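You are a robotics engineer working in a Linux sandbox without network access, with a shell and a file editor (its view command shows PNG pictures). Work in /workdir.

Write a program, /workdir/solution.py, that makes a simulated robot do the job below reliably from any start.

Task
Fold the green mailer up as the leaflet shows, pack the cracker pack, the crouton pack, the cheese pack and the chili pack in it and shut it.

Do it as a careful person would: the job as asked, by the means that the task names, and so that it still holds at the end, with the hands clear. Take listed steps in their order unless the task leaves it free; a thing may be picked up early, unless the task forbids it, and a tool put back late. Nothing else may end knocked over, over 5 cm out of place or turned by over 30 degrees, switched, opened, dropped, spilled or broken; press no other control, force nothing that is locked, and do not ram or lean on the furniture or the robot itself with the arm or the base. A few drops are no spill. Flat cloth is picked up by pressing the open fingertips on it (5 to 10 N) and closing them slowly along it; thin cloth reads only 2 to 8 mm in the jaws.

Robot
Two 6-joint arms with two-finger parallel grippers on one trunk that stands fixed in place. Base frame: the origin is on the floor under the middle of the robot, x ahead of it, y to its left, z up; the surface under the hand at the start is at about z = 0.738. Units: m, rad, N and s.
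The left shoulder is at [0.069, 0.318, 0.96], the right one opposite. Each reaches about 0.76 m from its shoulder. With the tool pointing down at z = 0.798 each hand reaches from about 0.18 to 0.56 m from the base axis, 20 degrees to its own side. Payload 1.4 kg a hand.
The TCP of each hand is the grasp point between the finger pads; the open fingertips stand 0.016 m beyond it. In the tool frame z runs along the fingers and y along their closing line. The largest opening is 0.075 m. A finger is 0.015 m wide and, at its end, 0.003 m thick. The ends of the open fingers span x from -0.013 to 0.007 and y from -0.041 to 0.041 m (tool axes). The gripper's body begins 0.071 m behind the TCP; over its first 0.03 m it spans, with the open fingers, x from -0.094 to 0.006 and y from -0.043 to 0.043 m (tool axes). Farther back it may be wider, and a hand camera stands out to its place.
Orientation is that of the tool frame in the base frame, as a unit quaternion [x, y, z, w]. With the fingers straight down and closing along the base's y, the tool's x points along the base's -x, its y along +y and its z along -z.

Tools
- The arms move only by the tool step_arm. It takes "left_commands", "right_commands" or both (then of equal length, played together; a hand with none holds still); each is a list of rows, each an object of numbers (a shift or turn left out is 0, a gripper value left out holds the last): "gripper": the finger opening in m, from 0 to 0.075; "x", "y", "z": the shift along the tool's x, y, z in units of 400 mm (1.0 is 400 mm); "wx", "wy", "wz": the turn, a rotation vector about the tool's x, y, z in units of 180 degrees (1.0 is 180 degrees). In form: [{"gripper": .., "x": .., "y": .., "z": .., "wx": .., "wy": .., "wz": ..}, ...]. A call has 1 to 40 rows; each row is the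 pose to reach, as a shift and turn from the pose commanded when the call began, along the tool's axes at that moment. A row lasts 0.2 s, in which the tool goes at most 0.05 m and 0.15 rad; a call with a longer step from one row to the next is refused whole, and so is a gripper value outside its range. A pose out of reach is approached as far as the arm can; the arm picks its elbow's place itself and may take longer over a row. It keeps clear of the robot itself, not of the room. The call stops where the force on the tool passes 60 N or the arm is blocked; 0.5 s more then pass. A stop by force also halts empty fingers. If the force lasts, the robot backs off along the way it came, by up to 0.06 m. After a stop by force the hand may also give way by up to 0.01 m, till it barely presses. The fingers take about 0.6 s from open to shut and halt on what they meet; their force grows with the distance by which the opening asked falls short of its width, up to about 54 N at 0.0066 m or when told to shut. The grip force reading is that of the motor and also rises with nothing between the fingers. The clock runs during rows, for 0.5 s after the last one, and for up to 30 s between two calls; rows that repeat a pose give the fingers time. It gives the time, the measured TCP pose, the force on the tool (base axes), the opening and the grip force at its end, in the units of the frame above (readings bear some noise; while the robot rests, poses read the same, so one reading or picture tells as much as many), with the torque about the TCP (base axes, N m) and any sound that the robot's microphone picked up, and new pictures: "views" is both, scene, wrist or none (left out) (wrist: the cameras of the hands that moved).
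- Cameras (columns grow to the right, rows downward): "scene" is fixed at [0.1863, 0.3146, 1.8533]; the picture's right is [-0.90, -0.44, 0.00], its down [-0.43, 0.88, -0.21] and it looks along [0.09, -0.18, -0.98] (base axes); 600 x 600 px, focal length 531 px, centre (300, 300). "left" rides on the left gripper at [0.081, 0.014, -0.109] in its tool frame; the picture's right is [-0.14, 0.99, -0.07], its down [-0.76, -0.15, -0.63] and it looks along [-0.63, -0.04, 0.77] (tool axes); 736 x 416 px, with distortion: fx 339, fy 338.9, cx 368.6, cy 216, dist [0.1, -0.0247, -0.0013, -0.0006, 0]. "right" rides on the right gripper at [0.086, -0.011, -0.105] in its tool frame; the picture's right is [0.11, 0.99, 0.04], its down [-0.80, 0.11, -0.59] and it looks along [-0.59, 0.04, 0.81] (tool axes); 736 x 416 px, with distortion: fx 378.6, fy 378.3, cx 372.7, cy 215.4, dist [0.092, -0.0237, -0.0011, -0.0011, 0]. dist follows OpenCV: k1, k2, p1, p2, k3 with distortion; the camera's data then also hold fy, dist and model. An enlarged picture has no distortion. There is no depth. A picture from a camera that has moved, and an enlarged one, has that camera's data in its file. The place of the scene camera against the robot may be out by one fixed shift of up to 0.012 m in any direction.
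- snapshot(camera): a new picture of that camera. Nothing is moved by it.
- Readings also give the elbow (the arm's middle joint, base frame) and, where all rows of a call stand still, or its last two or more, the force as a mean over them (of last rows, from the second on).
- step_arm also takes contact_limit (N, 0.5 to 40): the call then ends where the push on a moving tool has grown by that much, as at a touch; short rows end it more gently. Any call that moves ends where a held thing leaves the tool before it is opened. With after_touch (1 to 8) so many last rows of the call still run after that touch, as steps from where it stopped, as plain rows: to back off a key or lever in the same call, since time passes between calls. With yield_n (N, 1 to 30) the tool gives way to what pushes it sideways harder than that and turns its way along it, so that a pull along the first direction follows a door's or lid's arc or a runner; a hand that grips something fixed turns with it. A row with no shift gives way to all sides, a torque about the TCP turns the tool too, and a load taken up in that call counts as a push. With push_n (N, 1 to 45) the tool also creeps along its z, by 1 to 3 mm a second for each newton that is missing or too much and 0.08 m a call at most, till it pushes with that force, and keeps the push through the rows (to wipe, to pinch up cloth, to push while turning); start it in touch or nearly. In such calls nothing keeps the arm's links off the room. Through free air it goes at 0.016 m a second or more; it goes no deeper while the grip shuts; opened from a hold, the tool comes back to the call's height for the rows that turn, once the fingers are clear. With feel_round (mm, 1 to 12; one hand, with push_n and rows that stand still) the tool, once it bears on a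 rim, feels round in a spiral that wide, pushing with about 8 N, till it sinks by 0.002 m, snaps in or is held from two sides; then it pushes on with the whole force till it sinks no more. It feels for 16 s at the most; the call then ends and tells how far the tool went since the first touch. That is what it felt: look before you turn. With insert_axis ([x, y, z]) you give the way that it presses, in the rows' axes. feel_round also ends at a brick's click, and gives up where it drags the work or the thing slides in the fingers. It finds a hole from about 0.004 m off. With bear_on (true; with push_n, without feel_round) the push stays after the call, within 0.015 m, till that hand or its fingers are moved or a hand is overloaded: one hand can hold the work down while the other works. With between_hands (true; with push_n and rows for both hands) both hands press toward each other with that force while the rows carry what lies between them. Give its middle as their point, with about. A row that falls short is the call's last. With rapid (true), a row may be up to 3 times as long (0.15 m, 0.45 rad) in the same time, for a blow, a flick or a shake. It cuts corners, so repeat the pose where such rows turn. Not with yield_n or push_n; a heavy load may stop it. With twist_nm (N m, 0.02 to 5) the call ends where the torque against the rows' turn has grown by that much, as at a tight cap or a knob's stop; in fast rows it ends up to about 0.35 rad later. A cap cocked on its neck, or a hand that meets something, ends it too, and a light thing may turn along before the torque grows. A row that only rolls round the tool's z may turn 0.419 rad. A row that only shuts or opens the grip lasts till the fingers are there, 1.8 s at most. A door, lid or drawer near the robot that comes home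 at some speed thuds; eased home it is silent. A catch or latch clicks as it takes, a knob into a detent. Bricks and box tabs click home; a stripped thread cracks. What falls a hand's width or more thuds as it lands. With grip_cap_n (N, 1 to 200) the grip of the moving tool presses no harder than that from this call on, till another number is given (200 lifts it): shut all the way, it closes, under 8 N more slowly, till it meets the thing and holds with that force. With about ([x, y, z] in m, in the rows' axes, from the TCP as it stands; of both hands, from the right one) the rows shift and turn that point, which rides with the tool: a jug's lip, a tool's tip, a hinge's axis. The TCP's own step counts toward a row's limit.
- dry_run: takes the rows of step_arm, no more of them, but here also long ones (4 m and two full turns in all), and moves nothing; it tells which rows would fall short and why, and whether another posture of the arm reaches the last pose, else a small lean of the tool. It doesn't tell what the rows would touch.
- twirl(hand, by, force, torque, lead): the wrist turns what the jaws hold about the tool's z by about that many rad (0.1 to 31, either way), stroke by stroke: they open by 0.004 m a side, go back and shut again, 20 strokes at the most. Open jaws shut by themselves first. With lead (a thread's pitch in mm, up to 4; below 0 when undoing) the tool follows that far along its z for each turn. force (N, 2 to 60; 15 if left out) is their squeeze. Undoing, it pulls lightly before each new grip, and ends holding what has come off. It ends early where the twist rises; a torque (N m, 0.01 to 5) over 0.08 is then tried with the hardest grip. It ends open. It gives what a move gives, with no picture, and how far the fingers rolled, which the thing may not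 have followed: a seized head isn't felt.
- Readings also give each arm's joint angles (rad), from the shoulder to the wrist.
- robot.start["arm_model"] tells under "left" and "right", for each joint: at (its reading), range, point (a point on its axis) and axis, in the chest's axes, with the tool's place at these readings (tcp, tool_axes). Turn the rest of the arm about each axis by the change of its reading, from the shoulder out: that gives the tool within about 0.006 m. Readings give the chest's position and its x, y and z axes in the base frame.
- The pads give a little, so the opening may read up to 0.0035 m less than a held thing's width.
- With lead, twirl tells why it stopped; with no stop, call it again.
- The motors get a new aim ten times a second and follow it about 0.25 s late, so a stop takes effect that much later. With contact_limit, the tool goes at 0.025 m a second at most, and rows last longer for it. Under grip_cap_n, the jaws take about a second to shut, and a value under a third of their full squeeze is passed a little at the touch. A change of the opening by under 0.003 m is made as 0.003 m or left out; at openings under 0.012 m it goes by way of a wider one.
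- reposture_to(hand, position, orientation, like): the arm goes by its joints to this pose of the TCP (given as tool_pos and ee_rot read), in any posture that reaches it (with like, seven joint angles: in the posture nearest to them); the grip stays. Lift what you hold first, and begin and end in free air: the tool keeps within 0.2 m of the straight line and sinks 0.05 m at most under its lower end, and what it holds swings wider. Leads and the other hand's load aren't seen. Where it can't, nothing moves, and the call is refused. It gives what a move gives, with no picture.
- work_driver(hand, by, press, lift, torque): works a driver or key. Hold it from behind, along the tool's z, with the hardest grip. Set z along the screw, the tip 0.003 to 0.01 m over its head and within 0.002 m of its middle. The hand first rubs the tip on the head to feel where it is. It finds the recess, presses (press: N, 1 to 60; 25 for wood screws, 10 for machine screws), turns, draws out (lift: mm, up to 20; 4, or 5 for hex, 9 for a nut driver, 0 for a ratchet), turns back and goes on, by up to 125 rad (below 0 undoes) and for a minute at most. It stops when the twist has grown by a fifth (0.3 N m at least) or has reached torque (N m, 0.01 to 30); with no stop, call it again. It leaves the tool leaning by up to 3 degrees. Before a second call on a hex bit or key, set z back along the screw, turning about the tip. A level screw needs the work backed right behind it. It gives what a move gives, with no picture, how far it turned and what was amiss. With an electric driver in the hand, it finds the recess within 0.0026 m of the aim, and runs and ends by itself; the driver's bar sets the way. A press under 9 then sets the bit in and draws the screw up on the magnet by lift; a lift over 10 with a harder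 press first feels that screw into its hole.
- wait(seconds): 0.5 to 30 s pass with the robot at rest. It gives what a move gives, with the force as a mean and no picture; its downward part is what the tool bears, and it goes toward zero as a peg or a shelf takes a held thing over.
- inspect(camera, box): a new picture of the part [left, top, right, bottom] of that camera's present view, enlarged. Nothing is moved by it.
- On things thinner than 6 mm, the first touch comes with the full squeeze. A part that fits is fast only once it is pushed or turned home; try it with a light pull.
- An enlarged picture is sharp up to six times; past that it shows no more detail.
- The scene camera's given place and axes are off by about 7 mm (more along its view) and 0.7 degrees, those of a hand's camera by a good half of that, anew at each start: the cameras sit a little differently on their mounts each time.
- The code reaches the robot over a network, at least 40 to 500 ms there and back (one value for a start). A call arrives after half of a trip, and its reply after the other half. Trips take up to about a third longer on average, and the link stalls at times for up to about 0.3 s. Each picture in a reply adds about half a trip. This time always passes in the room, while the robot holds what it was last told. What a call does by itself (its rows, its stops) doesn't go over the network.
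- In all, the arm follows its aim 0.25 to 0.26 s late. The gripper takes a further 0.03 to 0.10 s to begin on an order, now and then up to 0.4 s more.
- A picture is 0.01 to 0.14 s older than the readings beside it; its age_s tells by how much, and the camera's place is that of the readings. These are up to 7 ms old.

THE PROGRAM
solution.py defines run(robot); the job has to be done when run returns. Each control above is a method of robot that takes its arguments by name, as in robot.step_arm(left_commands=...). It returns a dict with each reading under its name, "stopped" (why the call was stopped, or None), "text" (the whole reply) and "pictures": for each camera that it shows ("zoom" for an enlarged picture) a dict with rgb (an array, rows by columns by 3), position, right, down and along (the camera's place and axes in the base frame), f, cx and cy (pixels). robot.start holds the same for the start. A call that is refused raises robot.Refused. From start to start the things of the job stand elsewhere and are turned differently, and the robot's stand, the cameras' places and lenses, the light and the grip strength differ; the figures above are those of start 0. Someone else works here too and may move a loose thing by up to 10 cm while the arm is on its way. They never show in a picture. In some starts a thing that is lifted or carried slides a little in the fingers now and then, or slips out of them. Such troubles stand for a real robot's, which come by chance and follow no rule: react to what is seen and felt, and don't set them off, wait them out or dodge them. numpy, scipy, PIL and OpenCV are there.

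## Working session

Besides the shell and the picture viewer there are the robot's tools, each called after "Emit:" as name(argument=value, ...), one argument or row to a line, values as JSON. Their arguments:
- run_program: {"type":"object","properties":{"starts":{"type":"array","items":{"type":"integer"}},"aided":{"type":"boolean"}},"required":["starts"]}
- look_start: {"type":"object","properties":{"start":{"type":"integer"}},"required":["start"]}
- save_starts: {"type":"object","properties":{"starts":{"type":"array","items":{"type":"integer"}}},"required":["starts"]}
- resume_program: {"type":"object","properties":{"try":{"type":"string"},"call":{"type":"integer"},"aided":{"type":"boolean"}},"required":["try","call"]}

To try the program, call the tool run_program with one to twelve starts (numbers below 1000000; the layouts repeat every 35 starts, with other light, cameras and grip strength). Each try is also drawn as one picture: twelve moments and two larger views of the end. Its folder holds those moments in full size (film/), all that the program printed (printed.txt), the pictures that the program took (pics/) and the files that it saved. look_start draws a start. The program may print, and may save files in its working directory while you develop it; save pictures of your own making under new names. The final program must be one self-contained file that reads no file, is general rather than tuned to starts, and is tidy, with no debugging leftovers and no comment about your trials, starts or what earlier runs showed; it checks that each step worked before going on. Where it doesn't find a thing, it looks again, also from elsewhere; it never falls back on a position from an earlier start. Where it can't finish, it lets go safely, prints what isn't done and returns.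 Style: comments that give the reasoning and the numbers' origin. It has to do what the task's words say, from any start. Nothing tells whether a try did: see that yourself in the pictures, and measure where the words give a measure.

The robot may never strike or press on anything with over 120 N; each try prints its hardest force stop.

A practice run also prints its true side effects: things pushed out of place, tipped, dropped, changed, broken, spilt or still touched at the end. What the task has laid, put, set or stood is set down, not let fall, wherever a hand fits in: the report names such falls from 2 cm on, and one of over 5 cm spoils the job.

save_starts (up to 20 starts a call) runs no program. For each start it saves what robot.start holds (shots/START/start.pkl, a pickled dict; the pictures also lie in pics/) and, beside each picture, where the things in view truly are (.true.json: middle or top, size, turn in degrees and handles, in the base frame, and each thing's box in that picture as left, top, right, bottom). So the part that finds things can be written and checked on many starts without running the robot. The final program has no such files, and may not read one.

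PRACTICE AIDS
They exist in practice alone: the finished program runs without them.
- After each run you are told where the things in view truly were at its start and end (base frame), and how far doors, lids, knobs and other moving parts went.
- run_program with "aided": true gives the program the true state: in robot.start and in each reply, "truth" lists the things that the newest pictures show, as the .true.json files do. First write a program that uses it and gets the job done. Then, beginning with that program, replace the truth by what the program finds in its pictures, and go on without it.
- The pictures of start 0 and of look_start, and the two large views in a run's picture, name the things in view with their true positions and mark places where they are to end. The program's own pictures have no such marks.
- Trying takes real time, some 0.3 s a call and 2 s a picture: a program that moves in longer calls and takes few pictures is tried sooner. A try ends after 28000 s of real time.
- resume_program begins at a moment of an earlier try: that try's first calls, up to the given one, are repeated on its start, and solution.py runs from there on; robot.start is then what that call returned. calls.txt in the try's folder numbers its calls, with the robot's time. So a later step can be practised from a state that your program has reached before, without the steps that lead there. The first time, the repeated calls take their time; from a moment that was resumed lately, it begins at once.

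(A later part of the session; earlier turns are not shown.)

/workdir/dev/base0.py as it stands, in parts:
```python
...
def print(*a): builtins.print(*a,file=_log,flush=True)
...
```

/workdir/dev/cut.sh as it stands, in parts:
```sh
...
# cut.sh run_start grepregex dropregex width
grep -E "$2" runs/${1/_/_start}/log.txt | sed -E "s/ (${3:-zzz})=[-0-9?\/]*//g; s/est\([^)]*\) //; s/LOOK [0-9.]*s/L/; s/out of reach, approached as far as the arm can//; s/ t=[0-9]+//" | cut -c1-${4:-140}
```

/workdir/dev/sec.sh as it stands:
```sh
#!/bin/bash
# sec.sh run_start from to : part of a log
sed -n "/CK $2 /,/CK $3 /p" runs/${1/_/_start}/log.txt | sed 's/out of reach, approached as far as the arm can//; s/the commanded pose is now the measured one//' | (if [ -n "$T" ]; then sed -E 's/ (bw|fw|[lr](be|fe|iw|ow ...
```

```bash
cd /workdir && cp tmp/final_A.py solution.py; N=4 bash dev/sum.sh 112 | sed -E 's/ real [0-9]+ cpu [0-9]+ MB [0-9]+//; s/out of reach, approached as far as the arm can//g' | cut -c1-260; cat src/d_fold.py
```

```text
== 112_start57: survey:67 laid:238 beL:270 beR:302 fw:348 feL:370 feR:393 lsL:418 lsR:441 lw:504 tray:525 packed:735 shut:844  | 
 LIMIT 200 left 0  go; 406 right hand : row 16;
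== 112_start58: survey:86 laid:235 beL:265 beR:299 fw:350 feL:375 feR:398 lsL:422 lsR:447 lw:513 tray:533 packed:774 shut:889  | 

== 112_start64: survey:79 laid:285 beL:328 beR:360  | TROUBLE the mailer won't stay under the hand that holds it 
 LIMIT 131 right 0  go; LIMIT 158 left 2  go; LIMIT 208 left 2  go; LIMIT 225 right 0  go;
== 112_start90: survey:71 laid:200 beL:233 beR:264 fw:305 feL:327 feR:351 lsL:376 lsR:400 lw:465 tray:486 packed:665 shut:769  | 
 59 left hand : row 10 (; LIMIT 169 right 2  go;
== 112_start91: survey:65 laid:240 beL:283 beR:315 fw:367 feL:389 feR:415 lsL:440 lsR:475 lw:537 tray:557 packed:744 shut:835  | 
 LIMIT 203 right 0  go;
== 112_start92: survey:71 laid:230  | TROUBLE the left back ear won't stay folded 
 LIMIT 53 left 0  go; 53 left hand : row 7 (r; LIMIT 237 left 0  go; LIMIT 238 left 0  go;
== 112_start93: survey:82 laid:232 beL:264 beR:296 fw:338 feL:359 feR:381 lsL:404 lsR:427 lw:489 tray:509 packed:725 shut:818  | 

== 112_start94: survey:65 laid:226 beL:259 beR:291 fw:332 feL:355 feR:380 lsL:405 lsR:428 lw:492 tray:514 packed:732 shut:840  | 

== 112_start95: survey:65 laid:280 beL:313 beR:346 fw:400 feL:424 feR:450 lsL:474 lsR:523 lw:584 tray:606 packed:807 shut:921  | 
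 LIMIT 245 right 0  go; 488 (left hand): the held thing left the tool; the commanded pose is ;
== 112_start96: survey:65 laid:195 beL:230 beR:263  | TROUBLE the front wall won't stay folded 
 294 left hand : row 1 (; REFUSED 295 reposture_to it found no way there; nothing moved; 297 left hand : row 1 (; REFUSED 298 reposture_to it found no way there; nothing moved;
== 112_start97: survey:65 laid:267 beL:310 beR:342 fw:384 feL:406 feR:429 lsL:455 lsR:481 lw:549 tray:570 packed:749 shut:851  | 

== 112_start99: survey:65 laid:239 beL:283 beR:317 fw:472 feL:497 feR:521 lsL:559 lsR:587 lw:660 tray:681 packed:856  | TROUBLE the lid won't stay shut 
 LIMIT 95 right 0  go; LIMIT 169 right 0  go; LIMIT 196 left 2  go; 355 (left hand): the held thing left the tool; the commanded pose is ;
# ---------------------------------------------------------------- folding

# Postures of the hand that holds: its lean, how far that is toward the lid, and its roll.
LOW, LEANING, HIGH, STEEP, OUTWARD = (50, 0, 0), (40, 0, 0), (29, 0, 0), (20, 0, 90), (37, 0, 90)
BOARD_GRIP = 50


class Crease:
    """The circle about a crease, in the mailer's frame: out along the flat panel, then up."""

    def __init__(self, centre, out, length, up=UP):
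        self.centre, self.out, self.up = np.array(centre, float), np.array(out, float), up
        self.length = length

    def along(self, angle):
        return cos(angle) * self.out + sin(angle) * self.up

    def at(self, angle, radius, behind=0.0):
        return self.centre + radius * self.along(angle) - behind * self.along(angle + 90)

    def angle_of(self, point):
        way = point - self.centre
        return (heading((way @ self.out, way @ self.up)) + 90) % 360 - 90

    def push(self, angle, radius, rest=0.0):
        """The force that folds it this far from where it rests. A new crease is a spring for 13
        degrees, a folded one for more; past that it yields at 1.2 N mm per mm of its length."""
        share = np.clip((angle - rest) / (13 + 0.8 * rest), 0, 1)
        return 1.2 * self.length / radius * share * self.along(angle + 90)


def front_crease(x):
    return Crease((x, -64, 1.5), (0, -1, 0), 200)


class Folder(Bench):
    """Folds the tray. Card springs back by nearly half, so what has to stand by itself is
    folded well past its place; and the light blank is held down for every fold."""

    def look(self, sides=(LEFT, RIGHT), target=None, also=(), earlier=(), **ranges):
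        """Measures where the mailer stands and the named creases, each within its range."""
        self.withdraw(target, sides)
        return self.measure([*earlier, *map(self.rig.view, sides)], also, **ranges)

    def measure(self, views, also=(), **ranges):
        ranges = {name.replace("_", " "): span for name, span in ranges.items()}
        angles = [dict(zip(ranges, values)) for values in product(
            *(np.arange(low, high + 1, 3.0 * len(ranges)) for low, high in ranges.values()))]

        def fit(mailer):
            mailer = mailer.scanned(views, angles, 4).fitted(views, STANCE + tuple(ranges) + also, (8, 4))
            return mailer.scanned(views, angles, 2).fitted(views, STANCE + tuple(ranges) + also, (4, 2))

        fits = [fit(self.mailer)]
        # A true fit leaves a doubt of up to about 0.1. With more, the mailer may have been moved.
        if fits[0].doubt(views) > 0.13:
            stances = [{name: self.mailer[name] + d for name, d in zip(STANCE, by)}
                       for by in product(range(-120, 121, 30), range(-120, 121, 30), range(-40, 41, 20))]
            fits.append(fit(self.mailer.scanned(views, stances, 12).fitted(views, STANCE, (12, 8))))
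        self.mailer = min(fits, key=lambda mailer: mailer.mismatch(views))
        return views

    def square(self, x):
        """The stance square before the robot at this distance, or as near as the table allows."""
        ahead, aside, _ = self.table.ahead
        return dict(x=max(x, 68 + (self.table.edge + 100 * abs(aside)) / ahead), y=0, yaw=-90)

    def hold_down(self, side, point, posture, press=20, tilt=0):
        """Presses the board down at this point, the hand leaning out of the other's way."""
        lean, toward, roll = side * np.array(posture)
        axes = rx(tilt) @ rz(toward) @ ry(lean) @ downward(roll - toward - 90)
        for _ in range(4):
            aim = self.mailer.aim((*point, BOARD), axes, pace=10)
            self.come_down(side, *[replace(aim, force=-f * UP) for f in (0, 3, press)], height=110)
            self.look([-side])
            if np.linalg.norm(self.mailer.at(*point, BOARD) - aim.tip) < 20:
                return
            self.let_go(side)
            self.look()
        raise Trouble("the mailer won't stay under the hand that holds it")

    def pinch(self, side):
        """Shuts the fingers where they are; tells whether there is board between them."""
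        arm = self.arms[side]
        self.rig.go(side, *[replace(arm.aim, grip=0)] * 2, grip_cap_n=BOARD_GRIP)
        return 0.8 < arm.width < 8

    def let_go(self, side):
        arm = self.arms[side]
        if 0.8 < arm.width < 20:
            eased = Aim(*arm.place())
            self.rig.go(side, eased, replace(eased, grip=25))
        if arm.aim.tip[2] < self.mailer["z"] + 150:
            self.lift_off(side, 110 * UP)
        self.withdraw(sides=[side])

    def braced(self, side, *aims, **options):
        """Leads a hand through its aims while the other, which holds the mailer, pushes back:
        the mailer slides under less than a third of the force that presses it down."""
        hold = self.arms[-side].aim
        backing = [replace(hold, force=hold.force * UP - aim.force * (0.7, 0.7, 0)) for aim in aims]
        return self.rig.move({side: aims, -side: backing}, **options)

    def grip(self, side, aim_at, lead=0, **ranges):
        """Grips a raised panel at aim_at(), coming the last lead mm along the fingers. After a
        miss, it measures the mailer anew."""
        for _ in range(3):
            ready = replace(aim_at(), grip=36 + lead / 4, pace=10)
            before = ready.shifted(-lead * ready.axes[:, 2])
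            self.come_down(side, before, ready, height=65 - lead / 2)
            if self.pinch(side):
                return
            self.rig.go(side, ready, before)
            self.let_go(side)
            self.look([side], **ranges)
        raise Trouble("the mailer won't be gripped")

    def prise(self, side, crease, radius, rest, axes):
        """Lifts a panel that lies (nearly) flat, so that it keeps a gap to get under.

        No finger fits under it. The jaws open, and the outer finger's pad, which grips twice as
        well as its back, pushes on the edge toward the crease and takes it up by friction."""
        def aim(angle, push=6.0, down=0.0, back=0):
            force = bool(push) * crease.push(angle, radius, rest) - push * crease.along(angle)
            return self.mailer.aim(crease.at(angle, radius + back) - pad - depth * UP, axes,
                                   force - down * UP, grip=74, pace=6)

        axes = turn(np.radians(5) * np.cross(UP, crease.out)) @ axes   # the other finger clears
        pad = 37 * axes[:, 1] * np.sign(axes[:, 1] @ crease.out)
        depth = crease.at(rest, radius)[2]
        self.come_down(side, *[aim(rest, 0, 2.5, 7)] * 3, height=45)
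        self.braced(side, *[aim(rest, down=down) for down in (2.5, 1, 1)],
                    *map(aim, np.arange(rest + 4, 50, 4)), aim(50), aim(50, 0))
        self.lift_off(side, self.mailer.axes @ (35 * crease.out + 30 * UP))

    def tip_up(self, side, crease, angle):
        """Starts a crease that is too stiff to be prised. The other hand holds the panel down,
        and this one, which grips the mailer, tips all the rest up about the crease."""
        def aim(tilt, share=0):
            spin = turn(np.radians(tilt) * self.mailer.axes @ np.cross(crease.out, UP))
            return replace(level, tip=pivot + spin @ (level.tip - pivot), axes=spin @ level.axes,
                           force=self.mailer.axes @ crease.push(tilt, lever) * share)

        level, pivot = self.arms[side].aim, self.mailer.at(*crease.centre)
        lever = (self.mailer.local(level.tip) - crease.centre) @ crease.out
        while angle > 35 and self.arms[side].margin(aim(angle, 1)) < 0:
            angle -= 2
        rest = 0.6 * (angle - 12)
        self.rig.go(side, *[aim(tilt, 1) for tilt in np.linspace(0, angle, 8)], *[aim(angle, 1)] * 4,
                    aim((angle + rest) / 2, 0.5), aim(rest + 3))
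        self.lift_off(-side, self.mailer.axes @ (70 * -side, 0, 70))
        self.rig.go(side, *map(aim, np.linspace(rest, 0, 4)))
        for hand in (-side, side):
            self.let_go(hand)

    def fold_over(self, side, crease, radius, axes, opening, rest, goal):
        """Pushes a panel that stands off the table over to the goal: with the side of the shut
        fingers or, if they have an opening, with the outer one's pad."""
        def aim(a, point, force, pace):
            grip = opening * np.interp(a, (45, 95), (1, 0.4))
            tipped = rx(np.interp(a, (25, 55), (-tilt, 0)))
            return self.mailer.aim(point - (grip / 2 or -3) * tipped @ crease.out, tipped @ axes, force,
                                   grip=grip, pace=pace)

        def under(a, back=0):
            """The fingertip hangs past the edge, and pushes against it while it could slip."""
            against = np.interp(a, (35, 65), (2 + crease.length / radius, 0)) * (rest < 45)
            force = crease.push(a, radius, rest) - against * crease.along(a)
            return aim(a, crease.at(a, radius) + (1 + back) * crease.out + depth * axes[:, 2],
                       force * (not back), 10)

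        def over(a, gain=1.0):
            return aim(a, crease.at(a, lever, 1.5), gain * crease.push(a, lever, rest), 8)

        # Where the edge lies under 60 mm from the robot's chest, the hand tilts away from that.
        tilt = np.clip((CHEST + 60 - self.mailer.at(*crease.at(rest, radius))[0]) / 1.5, 0, 9)
        lever = radius - 16
        depth = min(crease.at(rest, radius)[2] - opening * sin(tilt), 16)
        before = under(rest, 9 + 0.2 * rest - tilt / 2)
        if not self.come_down(side, before, before, *map(under, np.arange(rest, 85, 10)),
                              *[over(a, 0.8) for a in np.linspace(95, goal, 6)], height=45):
            return
        # The arm is a soft spring, so the force is trimmed till the fingertip is where it belongs.
        gain = 0.8
        for _ in range(3):
            reached = crease.angle_of(self.mailer.local(self.arms[side].place()[0]))
            lag = np.radians(crease.angle_of(self.mailer.local(over(goal).tip)) - reached) * lever
            gain = np.clip(gain + 0.3 * lag / np.linalg.norm(crease.push(goal, lever)), 0, 3)
            self.rig.go(side, *[over(goal, gain)] * 5)
        self.rig.go(side, *[over(a, gain * share) for a, share in ((goal - 20, 0.6), (100, 0.2))],
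                    under(70, 12), under(70, 20).shifted(35 * UP, pace=30))

    def stand_up(self, name, side, hold, fold, wanted, goals, also=(), target=None):
        """Holds the blank by hold() and folds a panel by fold(rest, goal), till it stands at the
        wanted angle by itself. If the farthest goal leaves it short, later steps draw it upright."""
        goal, held = goals[0], None
        for _ in range(10):
            if not held:
                hold()
                held = copy(self.mailer)
            rest = self.mailer[name]
            if rest > 58:
                goal = min(goal + 1.6 * (wanted + 3 - rest), goals[1])
            self.look([side], target, also, fold(rest, goal) or (), **{name: (0, 110)})
            if self.mailer[name] >= (wanted if goal < goals[1] else 58):
                self.let_go(-side)
                return
            if self.mailer.off(held) > 25:      # it has slid under the hand
                self.let_go(-side)
                self.look(also=also)
                held = None
        raise Trouble(f"the {name} won't stay folded")

    def back_ear(self, side):
        def fold(rest, goal):
            # From 11 degrees on, its edge stands high enough for a fingertip to pass under.
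            if rest > 11:
                self.fold_over(side, crease, 59.5, ry(15 * side) @ axes, 0, rest, goal)
            else:
                self.prise(side, crease, 59.5, max(rest, 0), axes)
            # Only a camera inside the crease's line sees the upright ear against the table.
            inside = self.mailer.at(80 * side, 190 - self.mailer["x"], 0)[1]
            self.rig.go(side, *[self.outlook(side, target, inside)] * 2)
            return [self.rig.view(side)]

        crease = Crease((100 * side, 86, 1.5), (side, 0, 0), 59)
        # On a far table the hands reach only if they lean toward the robot.
        tilt = np.interp(self.mailer["x"], (380, 500), (0, 31))
        axes, target = rx(tilt) @ downward(-90), self.mailer.at(*crease.at(100, 60))
        # The second time, the holding hand has to keep clear of the ear that stands already.
        point, posture = ((0, 86), LEANING) if side == LEFT else ((-55, 86), STEEP)
        hold = partial(self.hold_down, -side, point, posture, tilt=tilt)
        self.stand_up(SIDE_NAME[side] + " back ear", side, hold, fold, 80, (155, 168), target=target)
        self.draw_blank()

    def ear_aim(self, side, angle, lean, press=0, corner=False, **more):
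        """The grip on a back ear with the back wall at this angle, leaning toward the robot.

        Its middle is 56 mm from the crease and 52 degrees ahead of the wall. At the upright
        wall, only a grip on the ear's upper corner leaves the front ear room to come down."""
        radius, ahead = (66, 35) if corner else (56, 52)
        crease = Crease((100 * side, 64, 1.5), (0, 1, 0), 200)
        axes = rx(lean) @ downward(-90)
        tip = crease.at(angle + ahead, radius) + axes @ (4, 0, 12)
        return self.mailer.aim(tip, axes, -press * UP, pace=7, **more)

    def ear_lean(self, angle):
        """The least lean at which both hands reach, and keep their sloping side off the lid."""
        for lean in np.arange(np.clip(angle - 52, -15, 29), 30, 3):
            if all(arm.margin(self.ear_aim(side, angle, lean, corner=angle > 25).shifted(up * UP)) > 0.1
                   for side, arm in self.arms.items() for up in (0, 110)):
                break
        return lean

    def wall_handle(self):
        angle = self.mailer["front wall"]
        return self.mailer.aim(front_crease(-35).at(angle, 41), rx(90 - angle) @ ry(-32) @ downward(180),
                               pace=8)

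    def draw_to(self, stance, tolerance, handle, also=()):
        """Draws the mailer to a stance by the grip handle(), if it is more than that far off."""
        for _ in range(3):
            if self.mailer.off(self.mailer.but(stance)) < tolerance:
                return
            self.come_down(LEFT, replace(handle(), grip=36), height=55)
            if self.pinch(LEFT):
                lifted = replace(handle(), force=2 * UP)
                self.mailer = self.mailer.but(stance)
                self.rig.go(LEFT, lifted, replace(handle(), force=2 * UP), handle())
            self.let_go(LEFT)
            self.look(also=also)

    def draw_blank(self):
        """A standing ear is a handle for the way that pushes have left, or that the blank has slid."""
        stance = {name: self.goal[name] for name in STANCE}
        if self.mailer.off(self.goal) > 30:
            route = [self.mailer, self.mailer.but(stance)]
            if self.clear_way(route, route):
                self.look()
            lean = min(self.ear_lean(0) + 12, 29)       # which reaches 70 mm farther
            self.draw_to(stance, 30, partial(self.ear_aim, LEFT, 0, lean))

    def square_up(self, tolerance, x=WORK_X, also=("lid",)):
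        self.draw_to(self.square(x), tolerance, self.wall_handle, also)

    def grip_wall(self, side, out, lean, press):
        """Holds the front wall upright: pushed outward even lightly, it would lose some fold."""
        def aim(angle=None, down=0):
            angle = angle or self.mailer["front wall"]
            axes = rx(90 - angle) @ ry(lean * side) @ downward(90 * side - 90)
            return self.mailer.aim(front_crease(out * side).at(angle, 37), axes, -down * UP, pace=10)

        self.grip(side, aim, 25, front_wall=(30, 110))
        self.rig.go(side, aim(88), aim(88, press))

    def start_crease(self, name, side, crease, hold, take, angle):
        """Tips the mailer up by the hand on this side till the panel stays raised. It keeps 0.6
        of what it is folded past 12 degrees; half of it will do, less 3 for the soft arm."""
        for more in (0, 4, 7):
            self.hold_down(-side, *hold)
            take()
            self.tip_up(side, crease, angle + more)
            self.look(**{name: (0, 50)})
            if self.mailer[name] > (angle - 12) / 2 - 4:
                return
        raise Trouble(f"the {name} won't come off the table")

    def front_wall(self):
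        def hold():
            self.draw_blank()
            self.hold_down(RIGHT, (8, 5), HIGH, 24)

        self.start_crease("front wall", LEFT, Crease((0, -64, 1.5), (0, 1, 0), 200), ((25, -80), OUTWARD),
                          partial(self.grip, LEFT, lambda: self.ear_aim(LEFT, 0, self.ear_lean(0))), 54)
        # With the jaws open, the hand stays 40 mm farther from the robot's chest.
        fold = partial(self.fold_over, LEFT, front_crease(-40), 62.4, ry(-25) @ downward(180), 74)
        # Past 137 degrees its ears would meet the flat side walls.
        self.stand_up("front wall", LEFT, hold, fold, 75, (135, 137))

    def front_ear(self, side):
        """Sweeps the ear round against the standing wall, which the other hand grips."""
        def hold():
            self.grip_wall(-side, 25, 32, 10)
            self.mailer["front wall"] = 88
            self.look([side], also=("front wall",))

        def sweep(rest, goal):
            def aim(angle, share=1.0):
                return self.mailer.aim(crease.at(angle, 42, 5), axes,
                                       share * crease.push(angle, 42, rest), pace=9)

            stands, wall = self.mailer["front wall"], front_crease(100 * side)
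            crease = Crease(wall.at(stands, 20), (side, 0, 0), 59, wall.along(stands + 90))
            # Leaning outward by 43 degrees sets the fingers' sloping edge upright.
            axes = rx(90 - stands) @ ry(43 * side) @ downward(90 * side - 90)
            self.come_down(side, *map(aim, np.linspace(rest - 24, goal, 15)), height=75)
            self.rig.go(side, *[aim(goal)] * 10)
            self.rig.go(side, *[aim(a, (a - 80) / 100) for a in np.linspace(goal, 60, 6)],
                        aim(50).shifted(75 * UP, force=0 * UP, pace=30))

        self.stand_up(SIDE_NAME[side] + " front ear", side, hold, sweep, 80, (152, 180), ("front wall",))
        self.look(also=("front wall",))

    def lift_side(self, side):
        self.square_up(35, min(self.mailer["x"], WORK_X), ("front wall",))   # never toward the leaflet
        self.start_crease(SIDE_NAME[side] + " outer wall", -side,
                          Crease((103.2 * side, 0, 1.5), (-side, 0, 0), 130), ((130 * side, 20), LOW, 18),
                          partial(self.grip_wall, -side, 50, 40, 0), 45)

    def back_wall(self):
        """Both hands turn the back wall up by its ears, and the right one stays to hold it: with
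        its ears in, this wall can't be folded past upright. False if an ear escaped them."""
        def both(*rows, **options):
            self.rig.move({side: [aim(side, *row) for row in rows] for side in self.arms}, **options)

        angle = start = min(self.mailer["back wall"], 80)
        while angle < 83:
            # A stroke turns the hands to a lean of 38 degrees, midway between front ears and lid.
            lean, aim = self.ear_lean(angle), partial(self.ear_aim, corner=angle > 25)
            for side, arm in self.arms.items():
                ready = aim(side, angle, lean, grip=30)
                if angle == start:
                    self.come_down(side, ready, height=45)
                else:
                    loose = replace(arm.aim, force=0 * UP)
                    self.rig.go(side, loose, replace(loose, grip=30), ready, ready)
                if not self.pinch(side):
                    return False
                self.rig.go(side, aim(side, angle, lean, 4))
            # Once the lid is off the table, they lift the mailer to its place. Pressed, it would jam.
            if angle > 30 and self.mailer.off(self.mailer.but(self.square(WORK_X))) > 5:
                both(*[(angle, lean, -3)] * 2)
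                self.mailer.update(self.square(WORK_X))
                both(*[(angle, lean, -3)] * 4)
            turns = np.linspace(0, min(38 - lean, 88 - angle), 6)
            both(*[(angle + a, lean + a, 4) for a in turns])
            angle, lean = angle + turns[-1], lean + turns[-1]
        # In a light grip the ears can turn, so they come down on the floor and don't tip it.
        for press, cap in ((7, 12), (5, BOARD_GRIP)):
            both(*[(91, lean + 93 - angle, press)] * 4, grip_cap_n=cap)
        pinned = self.pin_ears()
        self.let_go(LEFT)
        self.look([LEFT], back_wall=(40, 95), front_wall=(70, 95))
        return pinned

    def ease_back(self, side, crease, gauge, start):
        """Turns a hand about the crease till the angle gauge(tip, axes) is 4 degrees less than at
        the joint readings start. Friction swallows small moves, so it goes by the readings."""
        arm, pivot = self.arms[side], self.mailer.at(*crease.centre)
        for _ in range(12):
            lack = wrap(gauge(*arm.place(start)) - 4 - gauge(*arm.place()))
            if abs(lack) < 0.8:
                break
            spin = turn(np.radians(np.clip(lack, -2, 2)) * self.mailer.axes @ np.cross(crease.out, UP))
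            self.rig.go(side, *[replace(arm.aim, tip=pivot + spin @ (arm.aim.tip - pivot),
                                        axes=arm.aim.axes if arm.aim.grip else spin @ arm.aim.axes)] * 2)

    def pin_ears(self):
        """The right hand holds both walls: its rail bears the front ear down, and its fingertips
        grip the back one. A side wall closes only between walls at 85 to 90 degrees, so each is
        turned till its ears stand on the floor, at 92, and eased back from there."""
        def aim(angle, press):
            # The rail's edge lies on the ear 22 mm from the wall: 64 mm from the wall's crease
            # and 20 degrees ahead of it.
            axes = rx(54) @ downward(-90)
            return self.mailer.aim(front.at(angle + 20, 64) - axes @ RAIL, axes,
                                   -press * front.along(min(angle, 90) + 10), grip=30, pace=5, at=RAIL)

        def by_rail(tip, axes):
            return front.angle_of(self.mailer.local(tip + axes @ RAIL))

        def by_grip(_, axes):
            return back.angle_of(back.centre + axes[:, 2] @ self.mailer.axes)

        front, back = front_crease(99), Crease((-100, 64, 1.5), (0, 1, 0), 200)
        arm, stands, upright = self.arms[RIGHT], self.mailer["front wall"], self.arms[LEFT].read
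        loose = replace(arm.aim, force=0 * UP)
        self.rig.go(RIGHT, loose, replace(loose, grip=30), aim(stands, 0).shifted(8 * UP),
                    aim(stands, 7), aim(stands, 7), aim(97, 7), aim(97, 7))
        self.ease_back(RIGHT, front, by_rail, arm.read)
        self.ease_back(LEFT, back, by_grip, upright)
        return self.pinch(RIGHT)

    def roll_side(self, side):
        """Raises the outer wall, rolls the inner one over the ears and squeezes its tabs home.

        The shut hand comes under the flap tilted, and opens as it lifts, so that its upper finger
        folds the inner wall over. Then it turns upright about the lower finger, which backs the
        outer wall, and slides down."""
        def aim(out, up, tilt, grip, inward, down, **more):
            axes = ry(tilt * side) @ rx(47) @ downward(-90)      # leaning clear of the lid
            tip = np.array([side * (103.2 + out), 25, up]) + side * grip / 2 * axes[:, 1]
            return self.mailer.aim(tip, axes, (-side * inward, 0, -down), grip=grip, pace=7, **more)

        def bear(opening, press):
            return aim(opening / 2 - 3.4 if opening < 10 else 2, 12, 0, opening, 0, press, at=RAIL)

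        path = [aim(*row) for row in (
            (160, 12, 50, 0, 0, 0), (112, 12, 50, 0, 0.5, 0), (90, 55, 50, 0, 1, -0.8),
            (65, 62, 50, 36, 1.5, -0.5), (45, 50, 50, 60, 2, 0), (2, 48, 50, 60, 2.5, 1.5),
            (2, 48, 35, 50, 2.5, 2.5), (2, 46, 20, 45, 2, 3.5), (2, 35, 10, 42, 1.5, 3.5),
            (2, 20, 0, 42, 1.5, 2))]
        arm, clicks = self.arms[side], self.rig.clicks
        self.come_down(side, path[0], height=80)
        self.braced(side, *path, *[bear(42, 22)] * 3, bear(36, 15))
        for press in (25, 30, 35):
            # The tabs scrape the floor and have to lift the inner wall by 2 mm, which the pads'
            # friction hinders. Each squeeze gains some; the double wall reads 9 mm at last.
            for _ in range(10):
                self.braced(side, *[bear(min(arm.width + 8, 30), 8)] * 3, *[bear(0, 8)] * 3,
                            *[bear(0, 3)] * 3, grip_cap_n=200)
                if arm.width < 10.5:
                    break
            self.braced(side, *[bear(0, press)] * 4, *[bear(20, press)] * 3, grip_cap_n=4)
            if self.rig.clicks > clicks:
                self.rig.go(side, bear(0, 10), bear(0, 10), grip_cap_n=BOARD_GRIP)
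                self.mailer.update({f"{SIDE_NAME[side]} {part}": 90 for part in (
                    "outer wall", "wall top", "inner wall", "front ear", "back ear")})
                return True
        self.braced(side, *path[::-1])
        self.lift_off(side, 90 * UP)
        return False

    def loose_walls(self, *sides):
        return tuple(f"{SIDE_NAME[side]} {part}" for side in sides
                     for part in ("outer wall", "wall top", "inner wall"))

    def left_wall(self):
        """Sets the back wall up and locks it with the left wall, on which the left hand stays."""
        for least in (82, 82, 81, 79):      # the cameras tell the walls' angles within 3 degrees
            self.look(also=self.loose_walls(LEFT, RIGHT) + ("front wall",), back_wall=(0, 75))
            if (self.back_wall() and min(self.mailer["front wall"], self.mailer["back wall"]) > least
                    and self.roll_side(LEFT)):
                self.mailer.update({"front wall": 88, "back wall": 88})
                self.let_go(RIGHT)
                return
            for side in self.arms:
                self.let_go(side)
        raise Trouble("the left wall's tabs won't click home")

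    def right_wall(self):
        for _ in range(3):
            self.look([RIGHT], also=self.loose_walls(RIGHT)[1:] + ("lid",), right_outer_wall=(0, 60))
            if self.roll_side(RIGHT):
                for side in self.arms:
                    self.let_go(side)
                self.look(also=("lid",))
                return
        raise Trouble("the right wall's tabs won't click home")

    def fold_tray(self):
        """The leaflet's steps 2 to 5. Unlike there, the back wall comes after the ears: the flat
        blank offers no grip, so its back ears serve as the handles for raising both long walls."""
        self.back_ear(LEFT)
        self.back_ear(RIGHT)
        self.front_wall()
        self.front_ear(LEFT)
        self.front_ear(RIGHT)
        self.lift_side(LEFT)
        self.lift_side(RIGHT)
        self.left_wall()
        self.right_wall()
```

```bash
cd /workdir && sed -n '/def nudge_blank/,/def lay_out/p' src/c_setup.py | tail -32; for s in 92 96; do echo == $s; T=1 V='jaws|set_down|^REAL|sweep|pick|approach|carry|set_aside|lift_off|settle|calibrate' W=120 bash dev/sec.sh 112_$s survey laid; done
```

```text
                             for bearing in (90, -90, 45, -45, 0)), key=lambda option: option[0])
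        self.rig.go(-side, self.lookout(-side, 15))
        self.come_down(side, aims[0], aims[0])
        # Where the table comes sooner than expected, the fingers would bear on it too hard.
        early = max(self.arms[side].place()[0][2] - aims[0].tip[2] - 1.5, 0)
        aims = [aim.shifted(early * UP) for aim in aims]
        # Friction holds the tip back by 20 mm or so; it catches up as it is eased off the table.
        self.rig.go(side, *aims, aims[-1].shifted(9 * UP, pace=1.2))
        self.lift_off(side, 70 * UP)

    def come_down(self, side, *aims, height=90):
        """Brings the hand over the first aim, where the fingers take their opening, and on."""
        self.rig.go(side, aims[0].shifted(height * UP, force=0 * UP, swing=True, pace=40))
        self.rig.go(side, *[aims[0].shifted(10 * UP, force=0 * UP, pace=25)] * 2)
        self.rig.settle(side)
        return self.rig.go(side, *aims)

    def lift_off(self, side, by):
        """Takes the force off where the hand stands, so that it flicks nothing, and leaves."""
        arm = self.arms[side]
        eased = Aim(*arm.place(), grip=arm.aim.grip, pace=10)
        self.rig.go(side, eased, eased.shifted(by * 0.2), eased.shifted(by, pace=30))

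    def find_again(self):
        """Updates the flat blank's pose."""
        self.withdraw(self.mailer.at(0, 40, 0))
        views = [self.rig.view(side) for side in self.arms]
        guesses = [self.mailer] + [find_blank(view, self.mailer["z"]) for view in views]
        self.mailer = min((guess.fitted(views, STANCE) for guess in guesses if guess),
                          key=lambda blank: blank.mismatch(views))

    def lay_out(self):
== 92
CK survey #71 t=138 est(292.1 141.0 -107.0) d(0.9 0.0 3.1 -0.0) tilt0 
table yaw 5 edge 183 leaflet 605 goal 335 0 -125 packs [array([ 342., -156.,  166.,   55.,   39.]), array([444., 414.,  
 #184 nudge_blank:19 r tip[482 121 232] off[-1 0 -1] w74 F[0.1 0.1 1.7] d(1 1 -0) 
 #187 nudge_blank:20 l tip[-250 -3 3] off[-1 1 3] w0 F[-0. -0. -4.3] d(1 1 -0) 
 #188 nudge_blank:25 l tip[-109 29 5] off[1 0 -5] w0 F[0.8 0.1 1.2] d(129 29 2) 
 #193 nudge_blank:19 r tip[354 82 233] off[-1 0 0] w74 F[0.1 0. 0.7] d(-1 -0 0) 
 #197 nudge_blank:20 l tip[-206 -75 3] off[-1 1 3] w0 F[0.8 -0.1 -4.9] d(-1 -0 0) 
 #198 nudge_blank:25 l tip[-227 74 5] off[1 -6 -5] w0 F[0.1 1.5 -0.8] d(-4 56 -21) 
CK laid #230 t=411 est(336.9 -2.1 -126.5) d(0.1 0.1 2.0 -0.5) tilt0 
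== 96
CK survey #65 t=122 est(296.6 195.8 -90.9) d(-0.6 -3.8 0.7 -0.1) tilt0 
table yaw 0 edge 180 leaflet 625 goal 315 0 -90 packs [array([478., 483.,  37.,  57.,  40.]), array([ 340., -223.,   16.
 #66 nudge_blank:19 r tip[550 -21 242] off[-2 -1 -1] w75 F[0.5 0.5 2.8] d(4 -1 -0) 
 #72 nudge_blank:20 l tip[-175 99 1] off[0 0 1] w0 F[-0. 0.1 -2.3] d(4 -1 -0) 
 #73 nudge_blank:25 l tip[-107 78 3] off[2 -3 -6] w0 F[0.6 -0.1 0.9] d(59 -10 -0) 
 #157 nudge_blank:19 r tip[495 -6 243] off[-1 -1 0] w75 F[0.2 0.4 2.4] d(2 -1 1) 
 #162 nudge_blank:20 l tip[-248 -1 2] off[1 2 2] w0 F[-0.4 -0.6 -4.7] d(2 -1 1) 
 #163 nudge_blank:25 l tip[-93 30 4] off[3 -3 -6] w0 F[0.4 1.1 2.5] d(146 36 6) 
CK laid #195 t=349 est(319.6 -9.0 -86.0) d(-0.6 -0.0 -0.6 -0.0) tilt0 
```

```bash
cd /workdir && python3 - <<'E'
import cv2,numpy as np
ims=[cv2.imread('runs/112_start%d/map.png'%n) for n in (92,96,64)]
print(ims[0].shape)
cv2.imwrite('tmp/z.jpg',np.hstack([cv2.resize(x,None,fx=560/x.shape[1],fy=560/x.shape[1],interpolation=cv2.INTER_AREA) for x in ims]))
E
```

```text
(250, 340, 3)
```

View /workdir/tmp/z.jpg

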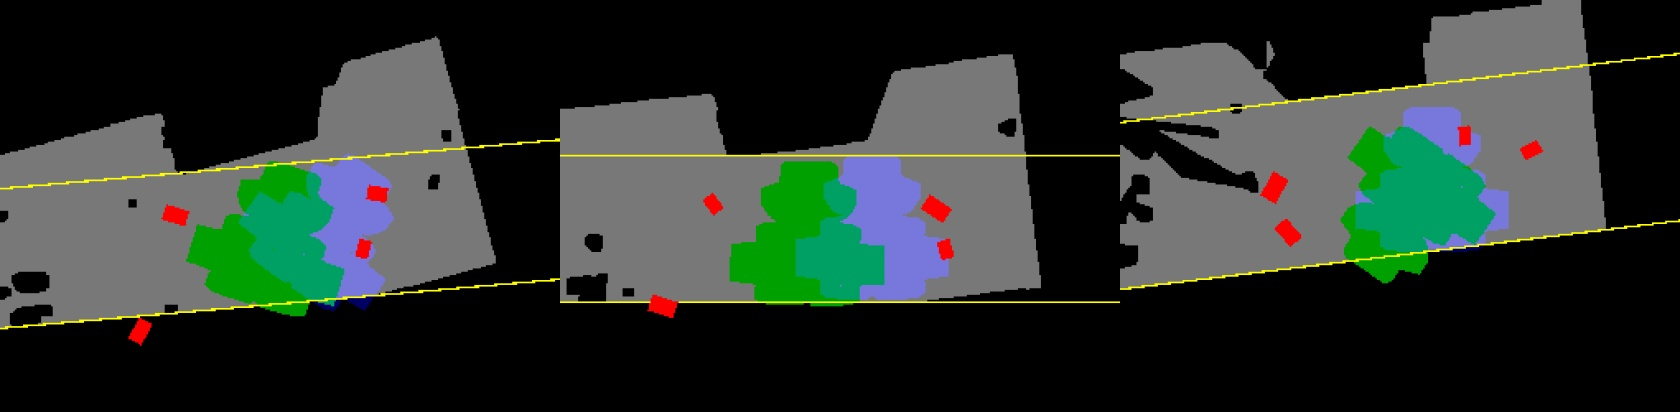

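```bash
cd /workdir && grep -E '^table' runs/112_start{64,99}/log.txt runs/112_start57/log.txt | cut -c1-100; T=1 V='jaws|^REAL' W=130 bash dev/sec.sh 112_64 beR fw | head -44
```

```text
runs/112_start64/log.txt:table yaw 7 edge 333 leaflet 836 goal 460 0 -90 packs [array([685., -99.,  
runs/112_start99/log.txt:table yaw 8 edge 333 leaflet 835 goal 460 0 -90 packs [array([ 684., -101.,
runs/112_start57/log.txt:table yaw 12 edge 218 leaflet 638 goal 340 0 -105 packs [array([ 338., -154
CK beR #360 t=816 est(464.9 -1.5 -89.4) d(-2.9 2.5 3.6 0.4) tilt0 
 #364 hold_down:6 r tip[27 -83 5] off[2 -3 2] w0 F[-1.1 0.6 -21.7] d(-3 -2 0)
LOOK 0.2s #366 t=828 est(460.8 6.1 -92.8) d(2.2 -5.1 3.6 3.8) tilt0 
 #370 grip:6 l tip[-99 98 33] off[1 -1 0] w36 F[-0.3 -0.6 1.3] d(5 2 4)
 #371 pinch:3 l tip[-101 98 32] off[-1 -1 -1] w2 F[-0.1 -0.5 1.3] d(5 2 4)
 #372 tip_up:13 l tip[-102 65 105] off[-2 0 -2] w2 F[-0.5 -3.4 2.2] d(5 -5 4) TILT27
 #374 tip_up:16 l tip[-101 98 33] off[-1 -1 0] w2 F[-0.1 -0.7 1.8] d(1 -5 -0)
 #377 let_go:4 l tip[-101 96 30] off[0 -2 -3] w25 F[-0.4 -1.3 3. ] d(1 -5 -0)
LOOK 0.5s #382 t=865 est(456.0 4.6 -92.3) d(-0.0 0.4 3.6 -0.7) tilt0 
 #388 hold_down:6 r tip[11 4 0] off[3 -1 -3] w0 F[-0.5 0.1 -24.1] d(-0 -0 -1)
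LOOK 0.2s #390 t=880 est(450.5 44.4 -91.0) d(5.5 -39.4 3.6 -2.0) tilt0 
LOOK 0.3s #395 t=890 est(455.4 4.6 -92.2) d(0.6 0.4 3.6 -0.8) tilt0 
 #399 hold_down:6 r tip[12 2 0] off[4 -3 -3] w0 F[-0.2 -0.1 -23.8] d(-0 1 -1)
LOOK 0.2s #401 t=904 est(450.1 44.3 -91.8) d(5.9 -39.3 3.6 -1.2) tilt0 
LOOK 0.3s #406 t=914 est(455.3 4.0 -92.2) d(0.7 0.0 3.6 -0.8) tilt0 
 #410 hold_down:6 r tip[13 2 0] off[5 -3 -3] w0 F[-1.2 -0. -25.5] d(-0 1 -1)
LOOK 0.2s #412 t=927 est(451.5 41.6 -91.2) d(4.5 -37.6 3.6 -1.8) tilt0 
LOOK 0.3s #417 t=937 est(455.2 3.4 -92.1) d(0.8 0.6 3.6 -0.9) tilt0 
 #421 hold_down:6 r tip[12 1 0] off[4 -4 -3] w0 F[-0.5 0.2 -24.2] d(-1 1 -1)
LOOK 0.2s #423 t=950 est(450.5 36.0 -91.3) d(5.5 -32.0 3.6 -1.7) tilt0 
LOOK 0.2s #428 t=960 est(454.8 2.6 -92.1) d(0.2 0.4 3.6 0.1) tilt0 
TROUBLE the mailer won't stay under the hand that holds it
real 1506 cpu 71 MB 337
```

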